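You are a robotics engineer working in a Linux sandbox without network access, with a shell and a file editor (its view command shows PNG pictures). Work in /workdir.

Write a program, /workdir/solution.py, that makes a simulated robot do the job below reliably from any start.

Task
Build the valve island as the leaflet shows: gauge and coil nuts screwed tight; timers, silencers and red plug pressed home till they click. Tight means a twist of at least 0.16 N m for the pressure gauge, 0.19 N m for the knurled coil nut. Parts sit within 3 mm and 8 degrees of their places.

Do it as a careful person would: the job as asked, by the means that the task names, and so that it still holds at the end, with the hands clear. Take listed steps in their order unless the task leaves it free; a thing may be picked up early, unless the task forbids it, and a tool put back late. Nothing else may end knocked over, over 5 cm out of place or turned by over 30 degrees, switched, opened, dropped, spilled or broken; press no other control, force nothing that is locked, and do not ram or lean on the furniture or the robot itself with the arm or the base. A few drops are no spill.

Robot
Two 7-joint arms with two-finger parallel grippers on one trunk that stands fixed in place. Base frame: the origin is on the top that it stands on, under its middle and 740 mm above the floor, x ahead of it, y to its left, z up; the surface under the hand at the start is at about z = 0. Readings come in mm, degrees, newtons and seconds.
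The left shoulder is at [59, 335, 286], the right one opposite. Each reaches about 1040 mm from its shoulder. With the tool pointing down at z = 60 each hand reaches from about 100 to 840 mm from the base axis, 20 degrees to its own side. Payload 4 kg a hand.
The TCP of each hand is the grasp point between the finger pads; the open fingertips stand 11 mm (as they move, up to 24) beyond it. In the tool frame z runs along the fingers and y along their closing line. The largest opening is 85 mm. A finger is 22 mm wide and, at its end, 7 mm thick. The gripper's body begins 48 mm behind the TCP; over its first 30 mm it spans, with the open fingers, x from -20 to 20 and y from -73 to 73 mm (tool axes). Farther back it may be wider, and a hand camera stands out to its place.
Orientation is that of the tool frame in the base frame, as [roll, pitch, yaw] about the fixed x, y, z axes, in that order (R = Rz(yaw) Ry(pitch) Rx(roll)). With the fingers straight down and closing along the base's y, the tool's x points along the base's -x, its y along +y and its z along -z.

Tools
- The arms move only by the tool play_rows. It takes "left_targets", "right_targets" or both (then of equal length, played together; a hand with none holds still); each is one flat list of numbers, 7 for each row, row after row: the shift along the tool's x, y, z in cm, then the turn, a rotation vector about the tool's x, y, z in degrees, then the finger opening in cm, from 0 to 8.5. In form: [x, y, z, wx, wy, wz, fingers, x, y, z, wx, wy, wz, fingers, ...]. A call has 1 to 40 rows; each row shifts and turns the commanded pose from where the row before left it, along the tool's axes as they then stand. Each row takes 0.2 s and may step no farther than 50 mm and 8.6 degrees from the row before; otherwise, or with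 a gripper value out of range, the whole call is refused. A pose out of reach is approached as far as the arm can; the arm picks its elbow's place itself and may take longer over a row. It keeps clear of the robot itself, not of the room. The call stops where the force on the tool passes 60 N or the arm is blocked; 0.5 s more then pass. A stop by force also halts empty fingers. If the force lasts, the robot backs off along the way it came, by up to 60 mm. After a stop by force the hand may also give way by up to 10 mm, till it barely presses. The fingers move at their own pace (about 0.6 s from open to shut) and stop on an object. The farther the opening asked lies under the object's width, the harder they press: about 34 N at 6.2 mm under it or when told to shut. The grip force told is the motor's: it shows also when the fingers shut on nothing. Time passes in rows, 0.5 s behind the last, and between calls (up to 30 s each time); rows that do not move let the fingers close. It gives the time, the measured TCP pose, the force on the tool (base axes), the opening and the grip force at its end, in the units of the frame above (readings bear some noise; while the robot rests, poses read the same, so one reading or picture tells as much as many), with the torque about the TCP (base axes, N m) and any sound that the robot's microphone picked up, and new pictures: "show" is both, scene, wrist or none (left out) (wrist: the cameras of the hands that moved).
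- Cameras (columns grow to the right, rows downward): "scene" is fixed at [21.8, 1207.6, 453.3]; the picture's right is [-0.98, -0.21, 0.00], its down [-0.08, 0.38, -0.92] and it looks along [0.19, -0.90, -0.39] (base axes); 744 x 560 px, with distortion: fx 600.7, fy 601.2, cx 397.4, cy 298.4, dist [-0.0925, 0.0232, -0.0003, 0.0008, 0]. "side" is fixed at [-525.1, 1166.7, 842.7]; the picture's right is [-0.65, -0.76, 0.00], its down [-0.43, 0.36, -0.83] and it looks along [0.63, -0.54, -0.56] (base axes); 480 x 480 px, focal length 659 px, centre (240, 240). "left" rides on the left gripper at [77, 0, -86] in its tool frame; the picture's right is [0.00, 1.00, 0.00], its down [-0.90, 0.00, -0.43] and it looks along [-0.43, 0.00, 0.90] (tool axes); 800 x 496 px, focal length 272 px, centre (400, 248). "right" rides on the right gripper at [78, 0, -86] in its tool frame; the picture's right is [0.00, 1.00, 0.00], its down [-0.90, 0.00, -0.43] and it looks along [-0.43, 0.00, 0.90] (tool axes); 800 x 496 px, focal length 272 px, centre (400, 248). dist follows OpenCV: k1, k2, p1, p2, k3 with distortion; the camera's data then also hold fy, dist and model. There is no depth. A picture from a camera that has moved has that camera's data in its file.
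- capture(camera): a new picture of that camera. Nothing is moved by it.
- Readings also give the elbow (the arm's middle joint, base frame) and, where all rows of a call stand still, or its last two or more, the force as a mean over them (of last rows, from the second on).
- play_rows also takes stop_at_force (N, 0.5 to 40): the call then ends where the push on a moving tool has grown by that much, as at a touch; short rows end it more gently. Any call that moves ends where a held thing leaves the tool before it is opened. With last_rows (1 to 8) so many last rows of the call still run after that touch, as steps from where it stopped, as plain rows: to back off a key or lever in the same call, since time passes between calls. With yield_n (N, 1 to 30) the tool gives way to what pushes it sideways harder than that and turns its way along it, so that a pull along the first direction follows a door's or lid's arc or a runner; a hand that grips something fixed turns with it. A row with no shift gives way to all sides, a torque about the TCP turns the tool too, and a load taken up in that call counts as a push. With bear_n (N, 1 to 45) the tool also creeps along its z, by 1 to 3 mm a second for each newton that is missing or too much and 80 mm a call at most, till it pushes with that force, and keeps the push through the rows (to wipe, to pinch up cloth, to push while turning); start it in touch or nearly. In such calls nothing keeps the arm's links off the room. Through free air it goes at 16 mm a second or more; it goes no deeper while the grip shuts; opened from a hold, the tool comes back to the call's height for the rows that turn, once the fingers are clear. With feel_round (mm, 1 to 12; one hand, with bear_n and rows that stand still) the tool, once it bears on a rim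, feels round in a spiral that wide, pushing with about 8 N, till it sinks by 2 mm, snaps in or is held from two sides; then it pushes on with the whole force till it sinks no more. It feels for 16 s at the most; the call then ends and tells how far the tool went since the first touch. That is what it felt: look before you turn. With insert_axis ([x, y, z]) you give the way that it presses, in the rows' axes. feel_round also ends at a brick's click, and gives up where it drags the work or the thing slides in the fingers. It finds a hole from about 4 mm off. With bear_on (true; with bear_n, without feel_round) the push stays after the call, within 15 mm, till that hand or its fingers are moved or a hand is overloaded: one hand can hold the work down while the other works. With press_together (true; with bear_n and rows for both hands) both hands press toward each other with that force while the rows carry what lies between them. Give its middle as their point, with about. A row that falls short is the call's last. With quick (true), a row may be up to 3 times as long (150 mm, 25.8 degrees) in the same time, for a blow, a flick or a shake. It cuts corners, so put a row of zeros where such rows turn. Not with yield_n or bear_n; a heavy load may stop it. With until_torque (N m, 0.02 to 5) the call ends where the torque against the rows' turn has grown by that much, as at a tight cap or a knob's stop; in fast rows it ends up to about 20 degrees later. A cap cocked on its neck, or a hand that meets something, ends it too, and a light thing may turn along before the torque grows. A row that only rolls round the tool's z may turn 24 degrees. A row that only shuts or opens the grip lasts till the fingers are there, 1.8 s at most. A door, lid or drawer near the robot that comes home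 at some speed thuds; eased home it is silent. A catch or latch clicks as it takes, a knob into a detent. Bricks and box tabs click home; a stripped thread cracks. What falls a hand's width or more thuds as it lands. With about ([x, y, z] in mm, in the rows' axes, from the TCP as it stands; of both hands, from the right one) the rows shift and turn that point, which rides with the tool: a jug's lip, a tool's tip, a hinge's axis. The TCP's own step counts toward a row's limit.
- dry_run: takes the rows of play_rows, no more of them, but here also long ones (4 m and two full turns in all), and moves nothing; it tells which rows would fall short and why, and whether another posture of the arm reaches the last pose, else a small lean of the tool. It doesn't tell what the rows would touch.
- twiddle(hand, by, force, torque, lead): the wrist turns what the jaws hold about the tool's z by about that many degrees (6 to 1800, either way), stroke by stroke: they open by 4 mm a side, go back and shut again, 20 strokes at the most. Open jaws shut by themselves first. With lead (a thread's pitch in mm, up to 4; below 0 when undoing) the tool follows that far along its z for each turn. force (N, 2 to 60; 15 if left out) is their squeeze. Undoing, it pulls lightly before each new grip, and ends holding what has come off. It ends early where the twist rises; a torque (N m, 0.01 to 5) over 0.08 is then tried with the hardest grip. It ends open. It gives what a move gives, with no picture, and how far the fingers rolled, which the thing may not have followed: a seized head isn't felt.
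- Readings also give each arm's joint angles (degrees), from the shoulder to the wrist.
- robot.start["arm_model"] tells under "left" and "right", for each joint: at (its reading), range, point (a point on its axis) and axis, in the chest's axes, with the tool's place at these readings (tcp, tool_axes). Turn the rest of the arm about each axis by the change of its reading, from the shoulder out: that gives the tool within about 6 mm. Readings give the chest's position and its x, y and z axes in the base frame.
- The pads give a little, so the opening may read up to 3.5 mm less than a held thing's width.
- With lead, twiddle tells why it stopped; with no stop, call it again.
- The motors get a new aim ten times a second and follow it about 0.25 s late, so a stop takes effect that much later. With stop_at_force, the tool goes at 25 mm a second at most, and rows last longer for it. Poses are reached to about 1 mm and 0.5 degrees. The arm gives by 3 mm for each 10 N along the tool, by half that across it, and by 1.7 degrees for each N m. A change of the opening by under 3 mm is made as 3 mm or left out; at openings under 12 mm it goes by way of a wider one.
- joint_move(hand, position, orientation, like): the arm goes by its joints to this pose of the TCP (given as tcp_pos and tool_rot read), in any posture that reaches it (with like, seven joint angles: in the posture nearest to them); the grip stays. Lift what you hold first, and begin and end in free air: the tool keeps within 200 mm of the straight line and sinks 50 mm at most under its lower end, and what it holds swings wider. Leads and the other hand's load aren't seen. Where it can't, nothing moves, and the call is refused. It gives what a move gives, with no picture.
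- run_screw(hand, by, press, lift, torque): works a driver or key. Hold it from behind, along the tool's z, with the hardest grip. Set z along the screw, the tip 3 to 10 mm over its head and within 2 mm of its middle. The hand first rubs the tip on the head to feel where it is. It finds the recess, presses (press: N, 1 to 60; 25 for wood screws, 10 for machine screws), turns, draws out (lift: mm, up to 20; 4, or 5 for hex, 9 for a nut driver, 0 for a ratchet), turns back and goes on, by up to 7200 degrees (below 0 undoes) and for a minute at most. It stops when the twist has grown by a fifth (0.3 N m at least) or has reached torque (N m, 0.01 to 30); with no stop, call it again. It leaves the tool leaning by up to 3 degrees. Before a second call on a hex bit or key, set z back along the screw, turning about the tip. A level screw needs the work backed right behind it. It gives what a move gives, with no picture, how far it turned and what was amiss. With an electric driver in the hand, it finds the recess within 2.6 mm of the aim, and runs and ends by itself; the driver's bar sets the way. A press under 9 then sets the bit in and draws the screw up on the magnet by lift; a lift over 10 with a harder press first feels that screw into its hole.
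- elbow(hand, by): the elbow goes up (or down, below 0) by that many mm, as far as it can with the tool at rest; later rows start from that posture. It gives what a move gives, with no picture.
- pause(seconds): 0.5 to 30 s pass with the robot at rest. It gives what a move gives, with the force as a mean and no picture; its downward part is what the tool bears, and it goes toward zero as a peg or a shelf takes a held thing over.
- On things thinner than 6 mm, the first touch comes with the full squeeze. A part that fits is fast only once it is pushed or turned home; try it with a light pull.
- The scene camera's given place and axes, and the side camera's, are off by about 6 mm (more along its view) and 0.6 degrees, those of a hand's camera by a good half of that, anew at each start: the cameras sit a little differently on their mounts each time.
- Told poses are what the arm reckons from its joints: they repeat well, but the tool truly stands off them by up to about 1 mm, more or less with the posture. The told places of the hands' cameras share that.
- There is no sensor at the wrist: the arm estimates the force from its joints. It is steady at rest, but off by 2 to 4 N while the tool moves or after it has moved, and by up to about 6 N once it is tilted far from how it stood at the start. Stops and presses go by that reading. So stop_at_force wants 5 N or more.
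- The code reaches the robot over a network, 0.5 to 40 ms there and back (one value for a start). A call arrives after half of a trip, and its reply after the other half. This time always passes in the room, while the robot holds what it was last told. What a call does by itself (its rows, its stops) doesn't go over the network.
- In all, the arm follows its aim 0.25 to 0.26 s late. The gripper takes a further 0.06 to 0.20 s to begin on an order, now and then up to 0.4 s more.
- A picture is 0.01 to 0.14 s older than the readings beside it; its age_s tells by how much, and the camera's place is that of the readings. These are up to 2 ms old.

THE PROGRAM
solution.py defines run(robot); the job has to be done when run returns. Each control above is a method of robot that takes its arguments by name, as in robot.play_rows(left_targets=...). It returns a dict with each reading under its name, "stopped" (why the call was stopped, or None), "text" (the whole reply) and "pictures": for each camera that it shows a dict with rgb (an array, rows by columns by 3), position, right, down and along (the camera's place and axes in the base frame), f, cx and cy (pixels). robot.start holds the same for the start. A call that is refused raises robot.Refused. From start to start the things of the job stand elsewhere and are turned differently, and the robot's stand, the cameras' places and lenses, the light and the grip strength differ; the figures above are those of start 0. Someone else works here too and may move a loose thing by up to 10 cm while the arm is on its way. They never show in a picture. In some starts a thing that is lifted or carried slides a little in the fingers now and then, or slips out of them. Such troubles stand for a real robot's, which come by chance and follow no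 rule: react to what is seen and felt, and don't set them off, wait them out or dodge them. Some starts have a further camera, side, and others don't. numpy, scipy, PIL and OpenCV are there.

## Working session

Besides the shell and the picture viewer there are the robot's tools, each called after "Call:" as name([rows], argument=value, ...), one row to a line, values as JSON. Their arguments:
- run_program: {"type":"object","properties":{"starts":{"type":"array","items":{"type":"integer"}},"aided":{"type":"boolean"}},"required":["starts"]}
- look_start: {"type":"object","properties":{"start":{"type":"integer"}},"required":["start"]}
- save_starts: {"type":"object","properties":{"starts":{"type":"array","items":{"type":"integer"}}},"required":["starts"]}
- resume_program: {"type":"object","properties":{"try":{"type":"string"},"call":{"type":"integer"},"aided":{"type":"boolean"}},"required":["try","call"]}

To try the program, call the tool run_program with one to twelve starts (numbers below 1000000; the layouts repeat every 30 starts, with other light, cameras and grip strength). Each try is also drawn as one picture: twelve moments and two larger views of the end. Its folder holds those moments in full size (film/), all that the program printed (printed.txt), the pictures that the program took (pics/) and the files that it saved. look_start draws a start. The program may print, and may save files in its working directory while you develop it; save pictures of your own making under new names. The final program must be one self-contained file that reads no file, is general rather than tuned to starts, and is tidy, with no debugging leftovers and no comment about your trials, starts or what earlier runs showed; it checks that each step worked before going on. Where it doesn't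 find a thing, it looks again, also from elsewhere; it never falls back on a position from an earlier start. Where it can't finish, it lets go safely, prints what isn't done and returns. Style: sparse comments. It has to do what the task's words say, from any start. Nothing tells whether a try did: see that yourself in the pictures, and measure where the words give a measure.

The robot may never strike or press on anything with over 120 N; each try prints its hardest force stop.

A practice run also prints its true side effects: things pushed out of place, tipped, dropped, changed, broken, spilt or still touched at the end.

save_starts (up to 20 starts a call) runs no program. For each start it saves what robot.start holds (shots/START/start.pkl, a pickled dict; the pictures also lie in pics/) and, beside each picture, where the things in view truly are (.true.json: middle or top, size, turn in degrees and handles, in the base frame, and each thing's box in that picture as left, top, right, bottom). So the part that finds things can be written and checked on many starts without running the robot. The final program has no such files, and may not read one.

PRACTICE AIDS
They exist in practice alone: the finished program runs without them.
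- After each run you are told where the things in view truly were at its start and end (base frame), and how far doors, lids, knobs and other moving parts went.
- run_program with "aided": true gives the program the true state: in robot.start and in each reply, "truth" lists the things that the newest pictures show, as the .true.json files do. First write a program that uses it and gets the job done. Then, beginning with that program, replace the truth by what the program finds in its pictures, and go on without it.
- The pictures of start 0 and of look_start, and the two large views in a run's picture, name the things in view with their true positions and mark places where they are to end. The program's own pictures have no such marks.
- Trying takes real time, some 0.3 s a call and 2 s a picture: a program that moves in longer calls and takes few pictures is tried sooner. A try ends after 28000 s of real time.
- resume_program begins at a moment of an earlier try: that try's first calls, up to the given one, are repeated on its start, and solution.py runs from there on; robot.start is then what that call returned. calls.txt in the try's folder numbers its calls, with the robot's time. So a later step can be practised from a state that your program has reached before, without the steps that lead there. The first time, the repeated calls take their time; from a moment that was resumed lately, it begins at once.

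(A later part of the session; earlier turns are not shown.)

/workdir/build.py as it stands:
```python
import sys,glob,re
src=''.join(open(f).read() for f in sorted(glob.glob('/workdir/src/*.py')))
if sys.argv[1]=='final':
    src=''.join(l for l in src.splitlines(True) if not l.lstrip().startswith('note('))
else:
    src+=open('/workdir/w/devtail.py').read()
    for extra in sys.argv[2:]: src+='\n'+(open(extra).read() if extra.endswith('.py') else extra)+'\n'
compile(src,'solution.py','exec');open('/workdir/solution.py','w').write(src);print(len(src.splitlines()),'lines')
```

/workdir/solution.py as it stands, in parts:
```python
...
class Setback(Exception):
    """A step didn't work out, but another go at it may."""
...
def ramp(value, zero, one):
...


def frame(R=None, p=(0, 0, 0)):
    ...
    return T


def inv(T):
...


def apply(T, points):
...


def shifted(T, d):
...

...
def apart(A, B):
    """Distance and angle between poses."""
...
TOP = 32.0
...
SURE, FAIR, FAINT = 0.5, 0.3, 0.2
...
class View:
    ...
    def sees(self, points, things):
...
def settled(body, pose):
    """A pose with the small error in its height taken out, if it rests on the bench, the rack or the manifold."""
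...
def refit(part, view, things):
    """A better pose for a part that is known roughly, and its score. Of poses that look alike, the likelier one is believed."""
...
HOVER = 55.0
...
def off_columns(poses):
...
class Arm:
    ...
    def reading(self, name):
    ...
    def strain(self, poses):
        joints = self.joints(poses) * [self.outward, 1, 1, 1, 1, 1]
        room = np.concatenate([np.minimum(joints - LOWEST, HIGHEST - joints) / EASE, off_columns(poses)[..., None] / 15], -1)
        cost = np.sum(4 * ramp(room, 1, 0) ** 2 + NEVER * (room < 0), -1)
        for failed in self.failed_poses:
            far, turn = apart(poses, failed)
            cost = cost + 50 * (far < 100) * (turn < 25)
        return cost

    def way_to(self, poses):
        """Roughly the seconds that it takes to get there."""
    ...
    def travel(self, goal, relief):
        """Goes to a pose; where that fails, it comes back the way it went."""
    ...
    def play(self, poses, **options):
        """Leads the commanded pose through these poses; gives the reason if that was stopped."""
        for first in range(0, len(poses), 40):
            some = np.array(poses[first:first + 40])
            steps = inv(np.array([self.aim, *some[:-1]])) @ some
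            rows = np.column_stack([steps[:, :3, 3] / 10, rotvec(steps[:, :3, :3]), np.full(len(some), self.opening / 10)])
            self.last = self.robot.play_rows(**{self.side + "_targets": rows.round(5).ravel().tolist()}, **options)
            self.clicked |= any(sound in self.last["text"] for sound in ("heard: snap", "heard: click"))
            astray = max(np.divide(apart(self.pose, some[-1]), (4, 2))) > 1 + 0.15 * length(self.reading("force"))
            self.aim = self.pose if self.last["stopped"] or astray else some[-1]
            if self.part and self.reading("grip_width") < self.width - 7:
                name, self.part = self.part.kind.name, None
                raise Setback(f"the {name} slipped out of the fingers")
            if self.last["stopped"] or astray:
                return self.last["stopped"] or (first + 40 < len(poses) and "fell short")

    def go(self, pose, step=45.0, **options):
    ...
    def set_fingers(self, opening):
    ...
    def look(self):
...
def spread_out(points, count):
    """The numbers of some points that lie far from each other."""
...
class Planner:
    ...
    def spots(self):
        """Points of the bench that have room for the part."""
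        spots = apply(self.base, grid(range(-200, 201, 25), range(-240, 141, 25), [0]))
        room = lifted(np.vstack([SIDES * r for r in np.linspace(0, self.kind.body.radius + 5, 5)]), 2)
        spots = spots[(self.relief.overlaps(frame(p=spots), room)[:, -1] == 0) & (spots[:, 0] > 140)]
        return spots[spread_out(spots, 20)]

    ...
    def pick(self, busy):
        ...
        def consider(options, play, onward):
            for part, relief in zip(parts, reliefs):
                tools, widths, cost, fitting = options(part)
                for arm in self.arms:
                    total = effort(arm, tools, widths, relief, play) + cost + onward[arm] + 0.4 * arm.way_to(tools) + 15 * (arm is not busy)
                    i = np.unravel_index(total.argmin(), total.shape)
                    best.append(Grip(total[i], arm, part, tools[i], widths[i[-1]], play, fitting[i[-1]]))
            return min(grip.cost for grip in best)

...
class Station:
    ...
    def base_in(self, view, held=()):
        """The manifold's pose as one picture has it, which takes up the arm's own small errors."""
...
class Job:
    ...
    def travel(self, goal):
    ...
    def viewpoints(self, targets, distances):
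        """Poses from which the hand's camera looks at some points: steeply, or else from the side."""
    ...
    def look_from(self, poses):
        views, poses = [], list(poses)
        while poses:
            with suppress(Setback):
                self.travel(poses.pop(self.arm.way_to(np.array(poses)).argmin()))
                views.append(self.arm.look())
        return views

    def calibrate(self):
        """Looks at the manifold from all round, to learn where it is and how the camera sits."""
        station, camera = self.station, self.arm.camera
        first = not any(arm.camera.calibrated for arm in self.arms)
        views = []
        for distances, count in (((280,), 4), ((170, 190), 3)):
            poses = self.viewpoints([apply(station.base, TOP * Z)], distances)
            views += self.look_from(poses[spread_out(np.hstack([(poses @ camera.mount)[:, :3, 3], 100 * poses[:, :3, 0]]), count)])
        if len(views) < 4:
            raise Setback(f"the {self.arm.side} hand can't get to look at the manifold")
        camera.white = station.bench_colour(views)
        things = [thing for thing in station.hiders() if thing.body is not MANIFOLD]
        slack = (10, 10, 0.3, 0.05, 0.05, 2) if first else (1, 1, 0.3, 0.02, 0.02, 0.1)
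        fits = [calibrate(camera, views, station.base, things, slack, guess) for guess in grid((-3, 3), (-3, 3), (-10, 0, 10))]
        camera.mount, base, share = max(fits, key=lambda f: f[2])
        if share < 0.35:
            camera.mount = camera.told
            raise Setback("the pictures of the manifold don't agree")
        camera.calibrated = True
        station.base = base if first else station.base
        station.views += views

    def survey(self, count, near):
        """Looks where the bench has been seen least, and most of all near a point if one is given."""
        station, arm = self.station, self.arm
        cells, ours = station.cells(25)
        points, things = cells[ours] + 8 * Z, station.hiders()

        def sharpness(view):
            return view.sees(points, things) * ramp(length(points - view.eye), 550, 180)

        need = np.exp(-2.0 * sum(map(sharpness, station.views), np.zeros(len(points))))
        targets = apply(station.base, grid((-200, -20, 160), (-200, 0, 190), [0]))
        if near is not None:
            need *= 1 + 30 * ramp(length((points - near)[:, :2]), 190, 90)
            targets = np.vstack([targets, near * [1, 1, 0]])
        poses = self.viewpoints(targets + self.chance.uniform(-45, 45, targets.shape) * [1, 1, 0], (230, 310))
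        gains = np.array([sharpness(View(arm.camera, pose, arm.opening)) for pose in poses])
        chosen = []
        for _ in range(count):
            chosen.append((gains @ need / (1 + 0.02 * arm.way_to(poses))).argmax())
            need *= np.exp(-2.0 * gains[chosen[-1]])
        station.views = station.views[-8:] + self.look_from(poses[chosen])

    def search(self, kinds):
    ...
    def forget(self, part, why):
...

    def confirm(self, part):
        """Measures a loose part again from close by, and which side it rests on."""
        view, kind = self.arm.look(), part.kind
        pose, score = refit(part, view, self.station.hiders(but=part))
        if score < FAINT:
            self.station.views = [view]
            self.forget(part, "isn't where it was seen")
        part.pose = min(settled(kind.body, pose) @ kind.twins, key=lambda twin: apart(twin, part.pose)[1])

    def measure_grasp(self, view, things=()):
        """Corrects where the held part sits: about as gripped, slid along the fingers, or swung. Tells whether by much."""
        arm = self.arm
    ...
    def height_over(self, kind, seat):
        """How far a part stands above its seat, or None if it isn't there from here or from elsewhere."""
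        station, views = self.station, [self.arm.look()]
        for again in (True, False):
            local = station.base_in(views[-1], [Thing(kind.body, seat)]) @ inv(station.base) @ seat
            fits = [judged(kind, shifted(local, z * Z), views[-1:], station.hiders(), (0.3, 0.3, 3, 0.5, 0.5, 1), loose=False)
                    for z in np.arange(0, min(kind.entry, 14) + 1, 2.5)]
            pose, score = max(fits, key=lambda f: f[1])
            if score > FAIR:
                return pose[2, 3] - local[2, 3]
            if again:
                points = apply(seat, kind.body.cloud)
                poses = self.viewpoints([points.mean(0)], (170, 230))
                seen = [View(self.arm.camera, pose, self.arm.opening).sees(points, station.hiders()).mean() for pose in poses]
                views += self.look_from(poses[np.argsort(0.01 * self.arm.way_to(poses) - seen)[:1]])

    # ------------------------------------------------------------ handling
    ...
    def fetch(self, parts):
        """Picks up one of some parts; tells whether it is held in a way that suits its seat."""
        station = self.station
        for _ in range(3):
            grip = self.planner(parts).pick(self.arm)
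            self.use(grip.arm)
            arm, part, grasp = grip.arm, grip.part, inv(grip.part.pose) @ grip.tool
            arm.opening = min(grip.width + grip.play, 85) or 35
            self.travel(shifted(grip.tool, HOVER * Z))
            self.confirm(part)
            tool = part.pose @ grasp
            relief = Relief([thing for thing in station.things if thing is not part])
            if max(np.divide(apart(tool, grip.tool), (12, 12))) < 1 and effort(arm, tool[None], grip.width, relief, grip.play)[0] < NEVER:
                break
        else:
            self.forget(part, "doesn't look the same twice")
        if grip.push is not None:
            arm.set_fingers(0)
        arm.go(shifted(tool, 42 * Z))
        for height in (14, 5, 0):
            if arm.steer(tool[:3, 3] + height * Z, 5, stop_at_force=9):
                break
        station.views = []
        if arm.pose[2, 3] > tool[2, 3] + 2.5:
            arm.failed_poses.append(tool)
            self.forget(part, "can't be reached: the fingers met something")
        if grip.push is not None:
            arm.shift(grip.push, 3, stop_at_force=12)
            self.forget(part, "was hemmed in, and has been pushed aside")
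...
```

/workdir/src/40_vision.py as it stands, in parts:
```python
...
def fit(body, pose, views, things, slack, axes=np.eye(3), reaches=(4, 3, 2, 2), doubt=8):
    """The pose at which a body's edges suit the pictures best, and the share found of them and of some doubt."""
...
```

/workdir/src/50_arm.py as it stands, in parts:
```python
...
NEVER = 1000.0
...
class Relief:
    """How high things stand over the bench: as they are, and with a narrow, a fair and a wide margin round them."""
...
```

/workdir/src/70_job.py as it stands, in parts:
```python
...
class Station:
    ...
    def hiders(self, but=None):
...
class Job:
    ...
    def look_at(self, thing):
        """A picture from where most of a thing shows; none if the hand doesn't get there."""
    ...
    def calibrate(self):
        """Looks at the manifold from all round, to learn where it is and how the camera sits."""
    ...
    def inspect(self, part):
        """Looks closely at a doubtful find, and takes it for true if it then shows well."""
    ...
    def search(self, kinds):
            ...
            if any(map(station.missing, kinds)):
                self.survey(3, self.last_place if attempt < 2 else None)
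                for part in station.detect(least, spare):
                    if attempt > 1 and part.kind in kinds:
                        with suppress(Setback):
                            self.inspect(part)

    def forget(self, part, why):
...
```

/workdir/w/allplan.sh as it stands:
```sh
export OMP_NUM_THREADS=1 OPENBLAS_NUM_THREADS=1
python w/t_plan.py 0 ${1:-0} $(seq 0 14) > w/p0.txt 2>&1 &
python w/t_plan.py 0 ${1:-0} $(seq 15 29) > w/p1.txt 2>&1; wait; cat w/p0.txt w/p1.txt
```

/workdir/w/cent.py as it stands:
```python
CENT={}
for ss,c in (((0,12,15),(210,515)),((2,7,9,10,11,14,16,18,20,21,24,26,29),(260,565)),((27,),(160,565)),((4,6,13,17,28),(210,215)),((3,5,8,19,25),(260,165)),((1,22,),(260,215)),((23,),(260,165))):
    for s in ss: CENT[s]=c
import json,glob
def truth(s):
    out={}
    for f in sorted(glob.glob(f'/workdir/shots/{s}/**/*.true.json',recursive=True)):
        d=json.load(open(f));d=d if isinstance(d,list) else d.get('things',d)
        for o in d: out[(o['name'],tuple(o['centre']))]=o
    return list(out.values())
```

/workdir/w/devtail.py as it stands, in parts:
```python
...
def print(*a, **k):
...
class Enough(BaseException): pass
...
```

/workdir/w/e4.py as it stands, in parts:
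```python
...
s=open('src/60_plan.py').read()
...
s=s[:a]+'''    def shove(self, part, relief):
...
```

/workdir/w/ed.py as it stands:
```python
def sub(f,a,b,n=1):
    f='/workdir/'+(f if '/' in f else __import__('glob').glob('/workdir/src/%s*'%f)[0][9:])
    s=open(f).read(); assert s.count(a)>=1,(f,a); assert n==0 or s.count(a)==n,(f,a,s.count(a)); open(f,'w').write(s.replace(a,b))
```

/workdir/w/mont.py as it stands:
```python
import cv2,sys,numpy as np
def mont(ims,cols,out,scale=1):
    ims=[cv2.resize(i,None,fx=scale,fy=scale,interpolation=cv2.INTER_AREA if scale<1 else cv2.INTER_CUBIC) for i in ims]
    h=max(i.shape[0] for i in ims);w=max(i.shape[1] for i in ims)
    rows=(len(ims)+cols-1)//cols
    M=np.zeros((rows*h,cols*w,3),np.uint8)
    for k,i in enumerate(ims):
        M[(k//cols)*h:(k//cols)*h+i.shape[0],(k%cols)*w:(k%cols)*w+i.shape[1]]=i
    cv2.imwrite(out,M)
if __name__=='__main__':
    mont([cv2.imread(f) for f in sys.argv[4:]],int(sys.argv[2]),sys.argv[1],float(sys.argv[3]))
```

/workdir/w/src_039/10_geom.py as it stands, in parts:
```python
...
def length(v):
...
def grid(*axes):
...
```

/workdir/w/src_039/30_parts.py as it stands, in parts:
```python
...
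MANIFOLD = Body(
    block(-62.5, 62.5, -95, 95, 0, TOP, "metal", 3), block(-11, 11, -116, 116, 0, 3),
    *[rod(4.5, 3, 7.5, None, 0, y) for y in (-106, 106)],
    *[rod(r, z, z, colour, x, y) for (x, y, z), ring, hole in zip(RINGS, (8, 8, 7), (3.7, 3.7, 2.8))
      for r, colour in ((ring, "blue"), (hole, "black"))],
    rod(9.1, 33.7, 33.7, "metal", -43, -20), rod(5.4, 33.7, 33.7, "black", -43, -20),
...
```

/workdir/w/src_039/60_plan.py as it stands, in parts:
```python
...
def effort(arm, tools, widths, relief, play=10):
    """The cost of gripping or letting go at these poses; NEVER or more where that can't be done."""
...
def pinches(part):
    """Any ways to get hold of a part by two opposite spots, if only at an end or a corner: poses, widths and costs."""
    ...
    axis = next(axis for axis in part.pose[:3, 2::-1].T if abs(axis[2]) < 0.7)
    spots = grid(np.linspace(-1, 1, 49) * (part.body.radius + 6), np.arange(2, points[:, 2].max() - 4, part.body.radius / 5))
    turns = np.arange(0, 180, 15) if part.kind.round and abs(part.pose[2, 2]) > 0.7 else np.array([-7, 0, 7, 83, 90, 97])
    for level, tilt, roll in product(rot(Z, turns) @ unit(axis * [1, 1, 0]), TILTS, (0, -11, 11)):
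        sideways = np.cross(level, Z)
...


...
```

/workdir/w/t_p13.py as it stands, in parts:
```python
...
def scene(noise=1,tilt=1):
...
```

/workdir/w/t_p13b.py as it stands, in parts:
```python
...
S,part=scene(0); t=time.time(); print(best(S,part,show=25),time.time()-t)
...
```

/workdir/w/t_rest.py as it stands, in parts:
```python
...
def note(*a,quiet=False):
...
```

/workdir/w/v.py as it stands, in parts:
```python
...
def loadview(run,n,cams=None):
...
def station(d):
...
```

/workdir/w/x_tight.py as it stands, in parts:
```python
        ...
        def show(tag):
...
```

```bash
cd /workdir && ls runs | tr '\n' ' ' | tail -c 2500; echo; cat w/load.py; cat > w/t_z3.py <<'EOF'
exec(open('/workdir/w/v.py').read())
for run in sys.argv[1:]:
    ns=[];later=[];seen=0
    for l in open('/workdir/runs/%s/log.txt'%run):
        if l.startswith('view'): (later if seen else ns).append(int(l.split()[1]))
        if l.startswith('calibrated'): seen+=1
    ns=ns[-7:]; later=later[:30]
    if len(later)<8: continue
    ref=loadview(run,later[0]); s=station(ref.d); cams=ref.d['state']['cams']; side=ref.d['side']
    V=[loadview(run,n,cams) for n in ns]; L=[v for v in (loadview(run,n,cams) for n in later) if v.d['side']==side]
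    if len(L)<7: continue
    cam=V[0].camera
    for v in V+L: v.camera=cam
    s.loose=[]; things=[t for t in s.hiders() if t.body is not MANIFOLD]; out=run
    start=loadview(run,ns[-1]).d['state']['base']
    for views,zs in ((V,0.3),(V,0.1),(V+L[:3],0.1)):
        fits=[calibrate(cam,views,start,things,(10,10,zs,0.05,0.05,2),g) for g in grid((0,),(0,),(-10,0,10))]
        cam.mount,base,share=max(fits,key=lambda f:f[2])
        r=[fit(MANIFOLD,base,[v],things+[t for t in station(v.d).fitted+station(v.d).loose],(2,2,2,0.02,0.02,0.1)) for v in L[3:]]
        d=np.array([(b-base)[:3,3] for b,sh in r if sh>0.3])
        out+=' | z%.1f sh%.3f xy%.2f dz%+.2f/%.2f'%(base[2,3],share,np.sqrt((d[:,:2]**2).sum(1).mean()),d[:,2].mean(),d[:,2].std())
    print(out,len(d),flush=True)
EOF
export OMP_NUM_THREADS=1 OPENBLAS_NUM_THREADS=1
(timeout 550 python w/t_z3.py $(ls runs | grep '^041') $(ls runs | grep '^038' | head -6) > w/z3a.txt 2>&1 &
timeout 550 python w/t_z3.py $(ls runs | grep '^037') > w/z3b.txt 2>&1; wait); cat w/z3a.txt w/z3b.txt
```

```text
003_start0 004_start0 005_start0 006_start1 006_start12 006_start2 006_start21 006_start27 006_start28 007_start2 008_start2 009_start2 010_start2 011_start2 012_start22 012_start24 013_start22 013_start24 014_start22 014_start24 015_start12 015_start17 015_start2 015_start8 016_start13 017_start13 018_start1 018_start12 018_start13 018_start17 018_start28 018_start4 018_start6 018_start8 019_start0 019_start1 019_start12 019_start13 019_start14 019_start17 019_start21 019_start27 019_start28 019_start4 019_start7 019_start8 020_start1 021_start1 022_start1 023_start1 023_start10 023_start11 023_start13 023_start15 023_start16 023_start2 023_start27 023_start3 023_start5 023_start7 023_start9 024_start10 024_start18 024_start19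 024_start20 024_start22 024_start23 024_start24 024_start25 024_start26 024_start29 024_start9 025_start22 026_start22 027_start22 028_start22 029_start22 030_start9 031_start31 031_start34 031_start36 031_start37 031_start38 031_start42 031_start43 031_start44 031_start47 031_start51 031_start57 031_start58 032_start30 032_start32 032_start33 032_start35 032_start37 032_start39 032_start40 032_start41 032_start42 032_start45 032_start46 032_start47 033_start47 034_start30 035_start48 035_start49 035_start50 035_start52 035_start53 035_start54 035_start55 035_start56 035_start59 035_start60 035_start61 035_start62 036_start100 036_start101 036_start102 036_start103 036_start104 036_start105 036_start106 036_start107 036_start108 036_start109 036_start110 036_start111 037_start104 037_start107 037_start111 037_start63 037_start64 037_start65 037_start66 037_start67 037_start68 037_start69 037_start70 037_start77 038_start71 038_start72 038_start73 038_start74 038_start75 038_start76 038_start78 038_start79 038_start80 038_start81 038_start82 038_start83 039_start112 039_start113 039_start114 039_start115 039_start116 039_start117 039_start118 039_start119 039_start120 039_start121 039_start122 039_start133 040_start133 040_start163 040_start193 040_start223 041_start133 041_start163 041_start223 041_start253 041_start283 041_start313 041_start343 041_start373 
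import sys,glob,pickle,time
sys.path.insert(0,'/workdir/w')
from mont import mont
VERBOSE=0
def fmt(a):
    import numpy as np
    if isinstance(a,np.ndarray) and a.shape==(4,4): return '<%s z%s x%s>'%(a[:3,3].round(1).tolist(),a[:3,2].round(2).tolist(),a[:3,0].round(2).tolist())
    if isinstance(a,np.ndarray): return str(a.astype(float).round(2).tolist())
    if isinstance(a,float): return '%.2f'%a
    return str(a)
def note(*a,quiet=False):
    if VERBOSE>quiet: print(*map(fmt,a))
for f in sorted(glob.glob('/workdir/src/*.py')): exec(compile(open(f).read(),f,'exec'))
exec(open('/workdir/w/cent.py').read())
np.set_printoptions(suppress=True,precision=2,linewidth=160)
def draw(v,things,scale=1,gamma=.8,crop=None,col=(255,0,255)):
    im=cv2.resize((255*(v.image[...,::-1].clip(0,255)/255.)**gamma).astype(np.uint8),None,fx=scale,fy=scale,interpolation=cv2.INTER_CUBIC)
    for t in things:
        P=apply(t.pose,t.body.edges(apply(inv(t.pose),v.eye))[0]);P=P[v.sees(P,[o for o in things if o is not t])]
        for p in (v.project(P)+.5)*scale-.5: cv2.circle(im,tuple(int(a) for a in np.round(p)),1 if scale>3.5 else 0,col,-1)
    if crop: im=cv2.getRectSubPix(im,crop,tuple(np.round(v.project(things[0].middle)*scale)+.5))
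    return im
def oldviews(files):
    cam=None;V=[]
    for f in files:
        d=pickle.load(open('/workdir/runs/'+f+'.pkl','rb'));tool=d['tool'] if 'tool' in d else frame(d['R'],d['p'])
        cam=cam or Camera(d['pic'],tool);V.append(View(cam,tool,d.get('width',85),d['pic']['rgb']))
    return cam,V
041_start133 | z-0.8 sh0.545 xy1.51 dz-0.35/0.85 | z-0.2 sh0.542 xy1.41 dz-0.44/0.80 | z-0.2 sh0.521 xy1.10 dz-0.32/0.80 24
041_start163 | z-0.1 sh0.658 xy0.65 dz-0.03/0.31 | z-0.0 sh0.658 xy0.64 dz-0.04/0.31 | z0.0 sh0.654 xy0.58 dz-0.01/0.36 11
041_start223 | z0.2 sh0.629 xy0.48 dz+0.06/0.25 | z0.1 sh0.629 xy0.51 dz+0.08/0.26 | z0.2 sh0.623 xy0.47 dz+0.16/0.27 6
041_start253 | z0.2 sh0.617 xy1.19 dz+0.05/0.57 | z0.1 sh0.617 xy1.16 dz+0.06/0.57 | z0.1 sh0.615 xy0.44 dz+0.06/0.50 24
041_start283 | z1.1 sh0.609 xy0.96 dz+0.33/0.34 | z0.4 sh0.599 xy0.92 dz+0.36/0.51 | z0.4 sh0.598 xy0.34 dz-0.06/0.17 5
041_start313 | z-0.1 sh0.590 xy0.64 dz-0.06/0.69 | z-0.0 sh0.590 xy0.63 dz-0.06/0.70 | z-0.0 sh0.581 xy0.70 dz+0.05/0.65 27
041_start373 | z-1.5 sh0.588 xy1.59 dz+0.32/1.11 | z-0.2 sh0.572 xy2.14 dz+0.49/1.20 | z-0.2 sh0.562 xy1.43 dz+0.53/0.86 27
038_start71 | z0.1 sh0.599 xy0.90 dz+0.12/0.56 | z0.0 sh0.599 xy0.93 dz+0.16/0.48 | z0.0 sh0.585 xy0.88 dz+0.26/0.49 23
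038_start72 | z-0.0 sh0.617 xy1.87 dz+0.18/0.64 | z-0.0 sh0.618 xy1.87 dz+0.18/0.64 | z0.0 sh0.611 xy0.52 dz-0.30/0.34 19
038_start73 | z-0.1 sh0.556 xy0.69 dz-0.03/0.43 | z-0.1 sh0.556 xy0.67 dz-0.05/0.43 | z-0.0 sh0.553 xy0.55 dz-0.01/0.42 26
038_start74 | z0.1 sh0.541 xy0.64 dz-0.34/0.40 | z0.0 sh0.541 xy0.63 dz-0.33/0.39 | z0.1 sh0.529 xy0.66 dz-0.30/0.43 24
038_start75 | z0.1 sh0.519 xy0.98 dz+0.21/0.45 | z0.0 sh0.519 xy0.98 dz+0.22/0.44 | z-0.0 sh0.519 xy0.75 dz+0.24/0.34 26
038_start76 | z0.0 sh0.533 xy0.86 dz-0.33/0.41 | z0.0 sh0.533 xy0.86 dz-0.34/0.40 | z0.1 sh0.523 xy0.52 dz-0.31/0.38 25
037_start104 | z0.1 sh0.571 xy0.74 dz-0.17/0.56 | z0.1 sh0.571 xy0.74 dz-0.16/0.56 | z0.0 sh0.548 xy0.73 dz-0.10/0.54 25
037_start107 | z-0.8 sh0.425 xy1.25 dz+0.11/0.69 | z-0.1 sh0.421 xy1.21 dz+0.09/0.63 | z-0.2 sh0.417 xy1.23 dz+0.03/0.69 19
037_start111 | z0.1 sh0.574 xy0.87 dz-0.16/0.40 | z0.0 sh0.574 xy0.86 dz-0.17/0.40 | z0.0 sh0.557 xy0.51 dz-0.12/0.34 24
037_start63 | z0.0 sh0.635 xy0.49 dz-0.04/0.36 | z0.0 sh0.635 xy0.50 dz-0.04/0.36 | z-0.0 sh0.627 xy0.42 dz-0.09/0.35 24
037_start64 | z-0.2 sh0.616 xy0.34 dz-0.24/0.38 | z-0.1 sh0.615 xy0.33 dz-0.24/0.38 | z-0.1 sh0.608 xy0.32 dz-0.22/0.39 24
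037_start65 | z0.0 sh0.613 xy0.38 dz-0.22/0.42 | z0.0 sh0.613 xy0.38 dz-0.22/0.43 | z0.1 sh0.610 xy0.29 dz-0.20/0.38 25
037_start66 | z-0.5 sh0.570 xy0.55 dz-0.24/0.35 | z-0.2 sh0.569 xy0.49 dz-0.27/0.36 | z-0.2 sh0.563 xy0.48 dz-0.23/0.36 25
037_start67 | z-0.1 sh0.609 xy0.37 dz-0.18/0.27 | z0.0 sh0.609 xy0.35 dz-0.19/0.27 | z0.0 sh0.590 xy0.36 dz-0.13/0.22 24
037_start68 | z-0.0 sh0.598 xy0.44 dz-0.24/0.43 | z0.0 sh0.598 xy0.44 dz-0.25/0.44 | z0.2 sh0.591 xy0.36 dz-0.14/0.43 27
037_start69 | z0.1 sh0.593 xy0.64 dz-0.20/0.28 | z0.0 sh0.593 xy0.64 dz-0.21/0.28 | z0.1 sh0.583 xy0.41 dz-0.10/0.26 24
037_start70 | z0.1 sh0.548 xy1.26 dz-0.08/0.65 | z0.0 sh0.549 xy1.25 dz-0.08/0.64 | z-0.0 sh0.534 xy1.14 dz-0.03/0.60 25
037_start77 | z0.0 sh0.587 xy0.81 dz-0.08/0.44 | z0.0 sh0.587 xy0.81 dz-0.08/0.44 | z0.0 sh0.585 xy0.52 dz-0.06/0.38 20
```

```bash
cd /workdir && cp -r src w/src_041 && cat > w/e42.py <<'EOF'
exec(open('w/ed.py').read())
sub('60','''range(-240, 141, 25), [0]))
''','''range(-240, 141, 25), [0])) * [1, 1, 0]
''')
sub('60','''                tools, widths, cost, fitting = options(part)
''','''                tools, widths, cost, fitting = options(part)
                cost = cost + 60 * ramp(off_columns(tools), 10, 5)
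''')
sub('50','''cost = cost + 50 * (far < 100) * (turn < 25)''','''cost = cost + 50 * (far < 100) * (1 * (turn < 25) + (turn < 4))''')
sub('50','''            if self.part and self.reading("grip_width") < self.width - 7:
                name, self.part = self.part.kind.name, None
                raise Setback(f"the {name} slipped out of the fingers")
''','''            if self.part and self.reading("grip_width") < max(self.width - 7, 2):
                name, self.width = self.part.kind.name, round(self.reading("grip_width"))
                self.part = self.part if self.width > 3 else None
                raise Setback(f"the {name} slipped {'in' if self.part else 'out of'} the fingers")
''')
sub('70','''        poses = self.viewpoints([points.mean(0)], (170, 230))
        seen = [View(self.arm.camera, pose, self.arm.opening).sees(points, things).mean() for pose in poses]
        return self.look_from(poses[np.argsort(0.01 * self.arm.way_to(poses) - seen)[:1]])
''','''        with suppress(Setback):
            poses = self.viewpoints([points.mean(0)], (170, 230))
            seen = [View(self.arm.camera, pose, self.arm.opening).sees(points, things).mean() for pose in poses]
            return self.look_from(poses[np.argsort(0.01 * self.arm.way_to(poses) - seen)[:1]])
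        return []
''')
sub('70','''                        with suppress(Setback):
                            self.inspect(part)
''','''                        self.inspect(part)
''')
sub('70','''        """Looks at the manifold from all round, to learn where it is and how the camera sits."""
        station, camera = self.station, self.arm.camera
        first = not any(arm.camera.calibrated for arm in self.arms)
        views = []
        for distances, count in (((280,), 4), ((170, 190), 3)):
            poses = self.viewpoints([apply(station.base, TOP * Z)], distances)
            views += self.look_from(poses[spread_out(np.hstack([(poses @ camera.mount)[:, :3, 3], 100 * poses[:, :3, 0]]), count)])
        if len(views) < 4:
''','''        """Looks at the manifold from all round, and past it, to learn where it is and how the camera sits."""
        station, camera = self.station, self.arm.camera
        first = not any(arm.camera.calibrated for arm in self.arms)
        views = []
        for distances, count in (((280,), 4), ((170, 190), 3)):
            poses = self.viewpoints([apply(station.base, TOP * Z)], distances)
            views += self.look_from(poses[spread_out(np.hstack([(poses @ camera.mount)[:, :3, 3], 100 * poses[:, :3, 0]]), count)])
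        views += self.survey(views)
        if len(views) < 5:
''')
sub('70','''slack = (10, 10, 0.3, 0.05, 0.05, 2) if first else (1, 1, 0.3, 0.02, 0.02, 0.1)''','''slack = (10, 10, 0.1, 0.05, 0.05, 2) if first else (1, 1, 0.1, 0.02, 0.02, 0.1)''')
sub('70','''    def survey(self, count, near):
        """Looks where the bench has been seen least, and most of all near a point if one is given."""
''','''    def survey(self, views, near=None):
        """Three pictures of where some others show the bench least, and most of all near a point if one is given."""
''')
sub('70','''sum(map(sharpness, station.views), np''','''sum(map(sharpness, views), np''')
sub('70','''        for _ in range(count):
            chosen.append((gains''','''        for _ in range(3):
            chosen.append((gains''')
sub('70','''        station.views = station.views[-8:] + self.look_from(poses[chosen])
''','''        return self.look_from(poses[chosen])
''')
sub('70','''                self.survey(3, self.last_place if attempt < 2 else None)
''','''                station.views = station.views[-8:] + self.survey(station.views, self.last_place if attempt < 2 else None)
''')
sub('70','''    def confirm(self, part):
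        """Measures a loose part again from close by, and which side it rests on."""
        view, kind, things = self.arm.look(), part.kind, self.station.hiders(but=part)
        pose, score = refit(part, view, things)
        note("confirm", kind.name, apply(pose, kind.body.middle) - part.middle, apart(pose, part.pose)[1], score)
        if score > FAINT:
            part.pose = min(settled(kind.body, pose) @ kind.twins, key=lambda twin: apart(twin, part.pose)[1])
        elif view.sees(apply(part.pose, kind.body.cloud), things).mean() > 0.35:  # Or else too little of it would show.
            self.station.views = [view]
            self.forget(part, "isn't where it was seen")
''','''    def confirm(self, part, hover):
        """Goes over a loose part, and measures again where it lies and on which side.

        One that hardly shows from there is looked at on the way; then the arm's own error over it is given, too.
        """
        station, arm, kind = self.station, self.arm, part.kind
        points, things = apply(part.pose, kind.body.cloud), station.hiders(but=part)
        views = self.look_at(part) if View(arm.camera, hover, arm.opening).sees(points, things).mean() < 0.35 else []
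        self.travel(hover)
        views.append(arm.look())
        errors = [station.base_in(view) @ inv(station.base) for view in views] if len(views) > 1 else [frame()]
        pose, score = refit(part, views[0], things)
        note("confirm", kind.name, apply(pose, kind.body.middle) - part.middle, apart(pose, part.pose)[1], score, "BLIND" * (len(views) > 1))
        if score > FAINT:
            part.pose = min(settled(kind.body, inv(errors[0]) @ pose) @ kind.twins, key=lambda twin: apart(twin, part.pose)[1])
        elif views[0].sees(points, things).mean() > 0.35:
            station.views = views
            self.forget(part, "isn't where it was seen")
        return errors[-1]
''')
sub('70','''            self.travel(shifted(grip.tool, HOVER * Z))
            self.confirm(part)
            tool = part.pose @ grasp
''','''            error = self.confirm(part, shifted(grip.tool, HOVER * Z))
            tool = part.pose @ grasp
''')
sub('70','''        if grip.push is not None:
            arm.set_fingers(0)
        arm.go(shifted(tool, 42 * Z))
''','''        if grip.push is not None:
            arm.set_fingers(0)
        tool = error @ tool
        arm.go(shifted(tool, 42 * Z))
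''')
EOF
python w/e42.py && python build.py final && cp w/final_039.py solution.py; cat w/t_p13.py w/t_p13b.py; cat w/t_plan.py
```

```text
1695 lines
import sys; sys.argv=sys.argv[:1]+sys.argv[1:]
src=open('/workdir/w/t_plan.py').read().split("if __name__")[0]; exec(src)
rb=R(13);arms=[Arm(rb,s) for s in ('left','right')]
rng=np.random.default_rng(1)
def scene(noise=1,tilt=1):
    base=frame(rot(Z,rng.normal(0,.25)*noise),np.array([210.2,215,0])+rng.normal(0,.4,3)*[1,1,0]*noise)
    loose=true_parts(truth(13)); part=min(loose,key=lambda p:length(p.middle-[138,302,8]))
    part.pose=shifted(turned(turned(part.pose,Z,rng.normal(0,1)*noise,part.middle),X,rng.normal(0,.7)*noise*tilt,part.middle),rng.normal(0,.7,3)*[1,1,0]*noise); part.pose=settled(part.body,part.pose)
    S=Station();S.base=base;S.loose=loose
    return S,part
def best(S,part,more=(),show=False):
    tools,widths,cost=pinches(part); rel=Relief([t for t in S.things if t is not part]+list(more))
    c=np.array([effort(a,tools,widths,rel,5)+cost for a in arms])
    if show:
        for k in np.argsort(c.ravel())[:show]:
            a,i=np.unravel_index(k,c.shape); print('   ',a,'%.0f'%c[a,i],'own %.0f'%cost[i],fmt(tools[i]),widths[i],'col %.1f'%off_columns(tools[i]),rel.overlaps(tools[[i]],hand(widths[i]+5,widths[i]).cloud)[0])
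    return c.min(),(c<NEVER).sum(),len(tools)
if __name__=='__main__':
    S,part=scene(0); print(fmt(part.pose)); t=time.time(); print(best(S,part,show=8),time.time()-t)
    print('with coming',best(S,part,S.coming(SILENCER),show=3))
    for tilt in (1,0):
        print([ '%.0f/%d'%best(*scene(1,tilt))[:2] for i in range(16)])
exec(open('/workdir/w/t_p13.py').read().split("if __name__=='__main__':\n    S,part")[0])
import inspect
code=open('/workdir/src/60_plan.py').read(); code=code[code.index('def pinches'):code.index('def touches')]
def variant(*subs):
    c=code
    for a,b in subs:
        assert a in c,a; c=c.replace(a,b)
    exec(c,globals())
variant(('[-7, 0, 7, 83, 90, 97]','[-14,-10.5,-7,-3.5,0,3.5,7,10.5,14]'),('TILTS, (0, -11, 11)','np.arange(-40,41,4), (0,-5.5,5.5, -11, 11)'),('part.body.radius / 5)','1.25)'))
S,part=scene(0); t=time.time(); print(best(S,part,show=25),time.time()-t)
print('with coming',best(S,part,S.coming(SILENCER),show=5))
exec(open('/workdir/w/load.py').read())
import os
NAME={'pressure gauge':GAUGE,'black solenoid coil':COIL,'knurled coil nut':NUT,'yellow cycle timer':TIMER,'bronze silencer':SILENCER,'red blanking plug':PLUG}
def true_parts(T,flip=0):
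    out=[]
    for o in T:
        k=NAME.get(o['name'])
        if not k: continue
        c=np.array(o['centre'])
        if o['tilt']>150: R=rot(X,180)
        elif o['tilt']>40: R=rot(Z,o['yaw']+180*flip)@rot(Y,o['tilt'] if o['tilt']>95 else 90)@rot(Z,180)
        else: R=rot(Z,o['yaw']+90)
        T=frame(R,c-R@k.body.middle)
        low=apply(T,k.body.corners.reshape(-1,3))[:,2].min()
        out.append(Thing(k.body,shifted(T,-low*Z),k))
    return out
def dbg(arm,goal,rel):
    for e in (arm.aim,goal):
        ps=shifted(e,np.outer([0,20,45,75,110,160,220],Z));print('   ',arm.side,fmt(e),arm.joints(e).round(),rel.clear(ps,arm.cloud,True).astype(int),arm.joints(ps)[:,2].round(),arm.part is not None)
class R:
    def __init__(s,st): s.start=pickle.load(open(f'/workdir/shots/{st}/start.pkl','rb'))
if __name__=='__main__':
  for st in [int(a) for a in sys.argv[3:]] or range(30):
    if len(os.environ.get('WIDE','')): LOWEST[:]=-170,-25,25,-181,0,-181;HIGHEST[:]=170,115,143.5,181,112,181
    VERBOSE=int(sys.argv[1]);t=time.time()
    rb=R(st);arms=[Arm(rb,s) for s in ('left','right')]
    base=frame(p=[*CENT[st],0]);loose=true_parts(truth(st),int(sys.argv[2]))
    fixed=[Thing(TRUNK,frame())]+[Thing(b,base) for b in (MANIFOLD,RACK,LEAFLETS,SURROUNDINGS)]
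    busy=arms[0] if CENT[st][1]>400 else arms[1];out=[]
    for a,b in zip(arms,(80,-30)): a.aim=a.above(b,340,400)
    arms[1-arms.index(busy)].toll=8
    S=Station();S.base=base;S.loose=loose;s=''
    for p in list(loose):
        if MANIFOLD.distance(apply(inv(base),p.middle[None]))[0]<40 and hemmed_in(p,arms,S.things,S.coming(p.kind,True)):
          try:
            G=Planner([p],base@p.kind.seats,base,arms,S.things).pick(busy);arm=G.arm;loose.remove(p);arm.grasp=inv(p.pose)@G.tool;arm.width=G.width
            p.pose=Planner([p],base@p.kind.seats,base,arms,S.things+S.coming(p.kind)).put(arm,False)[0];loose.append(p)
            s+=' early %s %s%d'%(p.kind.name,arm.side[0],G.cost)
          except Setback: s+=' earlyFAIL'
    out.append(s)
    for k in ORDER:
        seats=list(base@k.seats);s=''
        for it in range(9):
            parts=[p for p in loose if p.kind is k]
            if not parts: break
            P=Planner(parts,np.array(seats),base,arms,fixed+loose)
            try:
                G=P.pick(busy);arm,part,tool=G[1:4];busy=arm
                rel=Relief([x for x in fixed+loose if x is not part]);c1=effort(arm,tool[None],G.width,rel,G.play)[0]
                arm.opening=G.width+G.play
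                r1=arm.path(shifted(tool,HOVER*Z),P.relief)
                if not r1: dbg(arm,shifted(tool,HOVER*Z),P.relief)
                loose.remove(part);arm.aim=tool;arm.grasp=inv(part.pose)@tool;arm.width=G.width;arm.part=part
                P=Planner([part],np.array(seats),base,arms,fixed+loose)
                pose,seat=P.put(arm,G.fitting)
                c2=effort(arm,shifted(pose@arm.grasp,k.short*Z*seat)[None],arm.width,P.relief,k.play if seat else 10)[0]
                r2=arm.path(shifted(pose@arm.grasp,(k.entry+15)*Z),P.relief)
                if not r2: dbg(arm,shifted(pose@arm.grasp,(k.entry+15)*Z),P.relief)
                arm.aim=shifted(pose@arm.grasp,HOVER*Z);arm.part=None
                s+=' %s%s%d/%d%s'%(arm.side[0],'' if seat else '*' if G.play>5 else '^',c1,c2,'' if r1 and r2 else '!')
                part.pose=pose
                if seat: fixed.append(part);seats=[x for x in seats if length(x[:3,3]-pose[:3,3])>1]
                else: loose.append(part)
            except Setback as e: s+=' FAIL';break
        out.append(s)
    print(st,len(truth(st)),'|'.join(out),'%.0fs'%(time.time()-t),flush=True)
```

```bash
cd /workdir && cat > w/t_p13d.py <<'EOF'
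exec(open('/workdir/w/t_p13.py').read().split("if __name__=='__main__':\n    S,part")[0])
code=open('/workdir/src/60_plan.py').read(); code=code[code.index('def pinches'):code.index('def touches')]
def variant(*subs):
    c=code
    for a,b in subs:
        assert a in c,a; c=c.replace(a,b)
    exec(c,globals())
def best2(S,part):
    tools,widths,cost=pinches(part); rel=Relief([t for t in S.things if t is not part])
    c=np.array([effort(a,tools,widths,rel,5)+cost+60*ramp(off_columns(tools),10,5) for a in arms])
    a,i=np.unravel_index(c.argmin(),c.shape)
    return '%.0f/%d/%.0f'%(c.min(),(c<NEVER).sum(),off_columns(tools[i]))
V={'now':(), 'h':(('part.body.radius / 5)','part.body.radius / 10)'),),
   't':(('[-7, 0, 7, 83, 90, 97]','[-14, -7, 0, 7, 14, 83, 90, 97]'),),
   'ht':(('part.body.radius / 5)','part.body.radius / 10)'),('[-7, 0, 7, 83, 90, 97]','[-14, -7, 0, 7, 14, 83, 90, 97]'))}
for name in sys.argv[1:]:
    variant(*V[name]); rng=np.random.default_rng(1); t=time.time()
    print(name,[best2(*scene(1,1)) for i in range(12)],'%.1f s each'%((time.time()-t)/12),flush=True)
EOF
export OMP_NUM_THREADS=1 OPENBLAS_NUM_THREADS=1
(python w/t_p13d.py now ht > w/a.txt & python w/t_p13d.py h t > w/b.txt; wait); cat w/a.txt w/b.txt
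```

```text
now ['70/2/7', '37/2/12', '96/3/9', '38/3/13', '36/3/12', '71/3/7', '36/3/12', '65/3/8', '81/2/12', '66/4/8', '111/2/8', '102/3/12'] 0.4 s each
ht ['36/13/13', '34/11/12', '33/22/12', '35/6/13', '33/17/12', '36/14/12', '33/12/12', '63/11/8', '35/14/13', '37/14/13', '37/10/13', '37/16/14'] 1.0 s each
h ['69/6/7', '34/5/12', '78/9/12', '35/5/13', '33/6/12', '52/6/9', '33/6/12', '63/6/8', '78/5/12', '64/8/8', '81/4/7', '83/7/11'] 0.7 s each
t ['70/5/7', '37/4/12', '92/10/13', '38/3/13', '36/8/12', '71/6/7', '36/5/12', '65/5/8', '81/6/12', '66/6/8', '101/4/12', '101/6/12'] 0.6 s each
```

```bash
cd /workdir && python - <<'EOF'
exec(open('w/ed.py').read())
sub('60','part.body.radius / 5))','part.body.radius / 10))')
sub('60','''    turns = np.arange(0, 180, 15) if part.kind.round and abs(part.pose[2, 2]) > 0.7 else np.array([-7, 0, 7, 83, 90, 97])
''','''    turns = np.arange(0, 180, 15) if part.kind.round and abs(part.pose[2, 2]) > 0.7 else np.r_[-14:15:7, 83:98:7]
''')
EOF
timeout 570 bash w/allplan.sh > w/plan42.txt; cat w/plan42.txt | cut -c1-230; echo; cat w/plan0.txt | cut -c1-200 | head -5
```

```text
0 16 | l0/5| l2/6 l11/9 l^0/0 l0/11| l0/10 l0/10 l0/11| l3/20 l13/17 l^8/4 l0/9| l^0/0 l2/11 l^0/0 l2/13| l^2/0 l2/13 13s
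1 16  early red plug r102| r^1/0 r15/8| r0/6 r0/6 r0/9| r0/10 r0/10 r0/10| r0/5 r0/5 r0/15| r14/13 r*0/0 r5/8| r5/20 8s
2 16 | l0/3| l0/6 l0/6 l3/20| l0/10 l0/10 l1/10| l0/5 l1/5 l*2/2 l0/7| l*0/0 l5/7 l^3/0 l5/10| l13/9 7s
3 16 | r1/2| r1/6 r4/6 r*7/0 r0/9| r0/10 r0/10 r1/10| r0/6 r3/14 r15/6| r3/13 r*1/0 r5/7| l^24/8 r5/10 24s
4 16 | r3/2| r0/6 r0/6 r13/9| r0/10 r1/10 r5/10| r0/5 r0/5 r4/14| r*12/2 r5/10 r^7/0 l13/18| r*0/1 r9/1073 24s
```

```bash
cd /workdir && cat w/p0.txt w/p1.txt | cut -c1-230; pgrep -af t_plan
```

```text
0 16 | l0/5| l2/6 l11/9 l^0/0 l0/11| l0/10 l0/10 l0/11| l3/20 l13/18 l^8/4 l0/9| l^0/0 l2/11 l^0/0 l2/13| l^2/0 l2/13 47s
1 16 | r^1/0 r14/8| r0/6 r0/6 r0/9| r0/10 r0/10 r0/10| r0/5 r0/6 r0/15| r14/13 r*0/0 r5/8| r^6/0 r5/10 30s
2 16 | l0/3| l0/6 l0/6 l3/19| l0/10 l0/10 l1/10| l0/5 l1/5 l*2/2 l0/7| l*0/0 l5/7 l^3/0 l5/10| l13/9 22s
3 16 | r1/2| r1/6 r4/6 r*5/0 r0/9| r0/10 r0/10 r1/10| r0/6 r3/14 r15/7| r3/13 r*1/0 r5/7| r^16/0 r5/10 77s
4 16 | r3/2| r0/6 r0/6 r13/9| r0/10 r1/10 r5/10| r0/6 r0/5 r4/14| r*11/2 r5/10 r^7/0 l13/18| r*0/1 r9/22 76s
5 16 | r1/3| r0/6 r0/6 r2/19| r0/10 r0/10 r0/10| r0/5 r0/5 r1/7| l14/17 l^14/8 r5/7| r3/17 18s
6 16 | r0/2| r0/6 r4/6 r*11/2 r0/9| r0/10 r0/10 r0/10| r0/5 r2/5 r6/7| r*3/0 r9/5 r^4/0 l14/18| r*2/0 r9/22 62s
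7 16 | l^1/0 l6/8| l0/6 l0/6 l2/19| l4/10 l4/12 l8/13| l1/5 l0/14 l0/15| l9/8 l*0/0 l2/13| l^1/0 l5/9 43s
8 16 | r1/3| r1/6 r1/6 r0/14| r0/10 r0/10 r0/10| r0/5 r0/5 r*3/0 r0/7| r^0/0 r5/7 r^4/0 r5/10| l*8/8 r5/10 38s
9 16 | l3/3| l0/6 l0/6 l5/11| l0/10 l0/10 l5/10| l0/12 l8/20 l*6/5 l0/7| l15/4 l^16/0 l2/13| l*0/0 l5/9 22s
10 16 | l0/3| l0/6 l3/6 l*3/0 l0/9| l0/10 l0/10 l3/12| l1/5 l1/5 l4/16| l6/13 l^6/0 l5/10| l*0/0 l5/9 15s
11 16 | l0/3| l2/6 l3/6 l4/19| l0/10 l3/10 l3/10| l0/5 l2/13 l*8/0 l0/7| l6/8 l*0/0 l2/13| l^7/0 l5/9 30s
12 16 | l*5/7 l7/8| l0/6 l0/9 l*2/2 l0/10| l1/10 l5/12 r*9/8 l0/10| l0/5 l5/8 l4/15| l*17/0 l5/7 l^14/4 l2/13| l*4/0 l2/13 45s
15 16 | l0/5| l0/6 l10/9 l*0/0 l0/11| l0/10 l2/12 l9/13| l0/13 l1/14 l^0/0 l0/9| l*2/0 l5/7 l^5/0 l2/13| l8/9 43s
16 16 | l0/3| l0/6 l0/6 l1/9| l0/10 l4/10 l11/10| l0/5 l2/14 l*5/5 l0/6| l15/11 l*13/0 l2/13| l^0/0 l5/9 31s
17 16 | r^5/2 r13/5| r0/6 r0/6 r10/9| r0/10 r3/10 r11/10| r1/5 r^0/0 r0/6 r^3/0 r0/6| r*0/0 r9/5 l^12/8 l13/18| l*9/8 r9/22 118s
18 16 | l0/3| l0/6 l0/6 l0/9| l0/10 l2/10 l^13/0 l0/10| l0/12 l3/14 r^8/8 l1/6| l*4/0 l5/7 l^5/0 l2/13| l6/9 49s
19 16 | r0/2| r0/6 r0/6 l10/17| r0/10 r0/10 r8/14| r0/5 r0/6 r5/13| r6/14 r^3/0 r5/10| r^3/0 r5/10 28s
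20 16 | l0/3| l0/6 l0/6 l0/9| l0/10 l0/10 l0/10| l0/12 l1/14 r^15/8 l0/6| l5/8 l*2/2 l2/13| l2/13 17s
21 16 | l0/3| l0/6 l0/6 l^0/0 l0/9| l1/10 l6/10 l6/10| l0/5 l0/5 l0/15| l2/13 l5/13| l^11/0 l2/13 42s
22 16 | r0/2| r0/6 r1/6 r9/9| r0/10 r0/10 r0/10| r0/5 r0/5 r0/14| l10/19 l^12/8 r5/8| r^17/0 r5/10 24s
23 16 | r1/2| r0/6 l8/16 r*3/0 r0/9| r0/10 r0/10 r1/10| r0/5 r0/5 r1/14| r8/13 r^20/0 r5/7| r^11/0 r5/10 74s
24 16 | l1/3| l0/6 l0/6 l3/9| l0/10 l2/12 l14/10| l0/5 l3/5 l5/15| l15/11 l*0/0 l2/13| l5/12 47s
25 16 | r6/5| r0/6 r0/6 r1/9| r0/10 r0/10 r5/14| r0/5 r8/6 r*0/0 r0/7| r*10/2 r5/7 r^5/0 r5/10| r5/17 34s
26 16 | l0/3| l1/6 l3/6 l3/14| l0/10 l0/10 l0/10| l0/5 l0/12 l*2/2 l0/7| l*0/0 l5/7 l^5/0 l5/10| l*3/0 l5/9 20s
27 16 | l0/3| l0/6 l*2/4 l0/9 l^4/2 l0/11| l1/10 l2/12 l6/12| l0/5 l1/7 l0/15| l*0/0 l2/11 l*0/0 l2/12| l^5/0 l2/13 22s
```

```bash
cd /workdir && python - <<'EOF'
exec(open('w/ed.py').read())
sub('60','np.arange(2, points[:, 2].max() - 4, part.body.radius / 10))','np.linspace(2, points[:, 2].max() - 4, 6))')
EOF
export OMP_NUM_THREADS=1 OPENBLAS_NUM_THREADS=1
(python w/t_p13d.py now > w/a.txt; python w/t_plan.py 0 0 13 14 3 >> w/a.txt) & (python w/t_plan.py 0 0 28 29 17 0 > w/b.txt); wait; cat w/a.txt w/b.txt | cut -c1-250
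```

```text
now ['69/19/7', '33/15/12', '32/33/12', '35/8/13', '32/24/12', '54/19/9', '32/16/12', '63/14/8', '39/20/12', '39/17/12', '39/12/12', '39/19/12'] 1.4 s each
13 16  early silencer r98| r0/2| r0/6 r0/6 l11/22| r0/10 r0/10 r14/10| r0/5 r2/5 r13/7| r5/10 r^11/0 l13/18| r^8/1 r9/22 73s
14 16 | l^0/0 l12/4| l0/6 l0/6 l6/14| l0/10 l6/10 l2/12| l2/13 l2/20 l*16/5 l0/7| l5/8 l10/10| l^10/0 l5/9 26s
3 16 | r1/2| r1/6 r4/6 r*5/0 r0/9| r0/10 r0/10 r1/10| r0/6 r3/14 r15/7| r3/13 r*1/0 r5/7| r^16/0 r5/10 62s
28 16 | r^0/0 r10/6| r0/6 r^1/1 r0/6 r^4/2 r0/9| r0/10 r0/10 r2/10| r0/6 r2/5 r14/7| r15/14 r^13/1 l13/18| l^8/8 r9/22 77s
29 16 | l4/3| l0/6 l0/10 l5/8| l0/10 l0/10 l5/10| l0/5 l2/5 l*2/2 l0/7| l*5/5 l5/7 l^3/0 l2/13| l*0/0 l5/9 28s
17 16 | r^5/2 r13/5| r0/6 r0/6 r10/9| r0/10 r3/10 r11/10| r1/5 r^1/0 r0/6 r^3/0 r0/6| r*0/0 r9/5 l^12/8 l13/18| l*9/8 r9/22 93s
0 16 | l0/5| l2/6 l11/9 l^0/0 l0/11| l0/10 l0/10 l0/11| l3/20 l13/18 l^8/4 l0/9| l^0/0 l2/11 l^0/0 l2/13| l^2/0 l2/13 40s
```

```bash
cd /workdir && cat > w/x_mw2.py <<'EOF'
_adv=Job.advance
def _stop(self,kind):
    if length(self.station.base[:2,3]-[210.2,215])<8: raise Enough()
    return _adv(self,kind)
Job.advance=_stop
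EOF
python -c "
exec(open('w/cent.py').read()); print([ (k,v) for k,v in (CENT.items() if isinstance(CENT,dict) else enumerate(CENT)) if abs(v[0]-210)<15 and abs(v[1]-215)<15])" 2>&1 | tail -1
python build.py dev "MAXFAIL=16" w/x_mw2.py
```

```text
[(4, (210, 215)), (6, (210, 215)), (13, (210, 215)), (17, (210, 215)), (28, (210, 215))]
1801 lines
```

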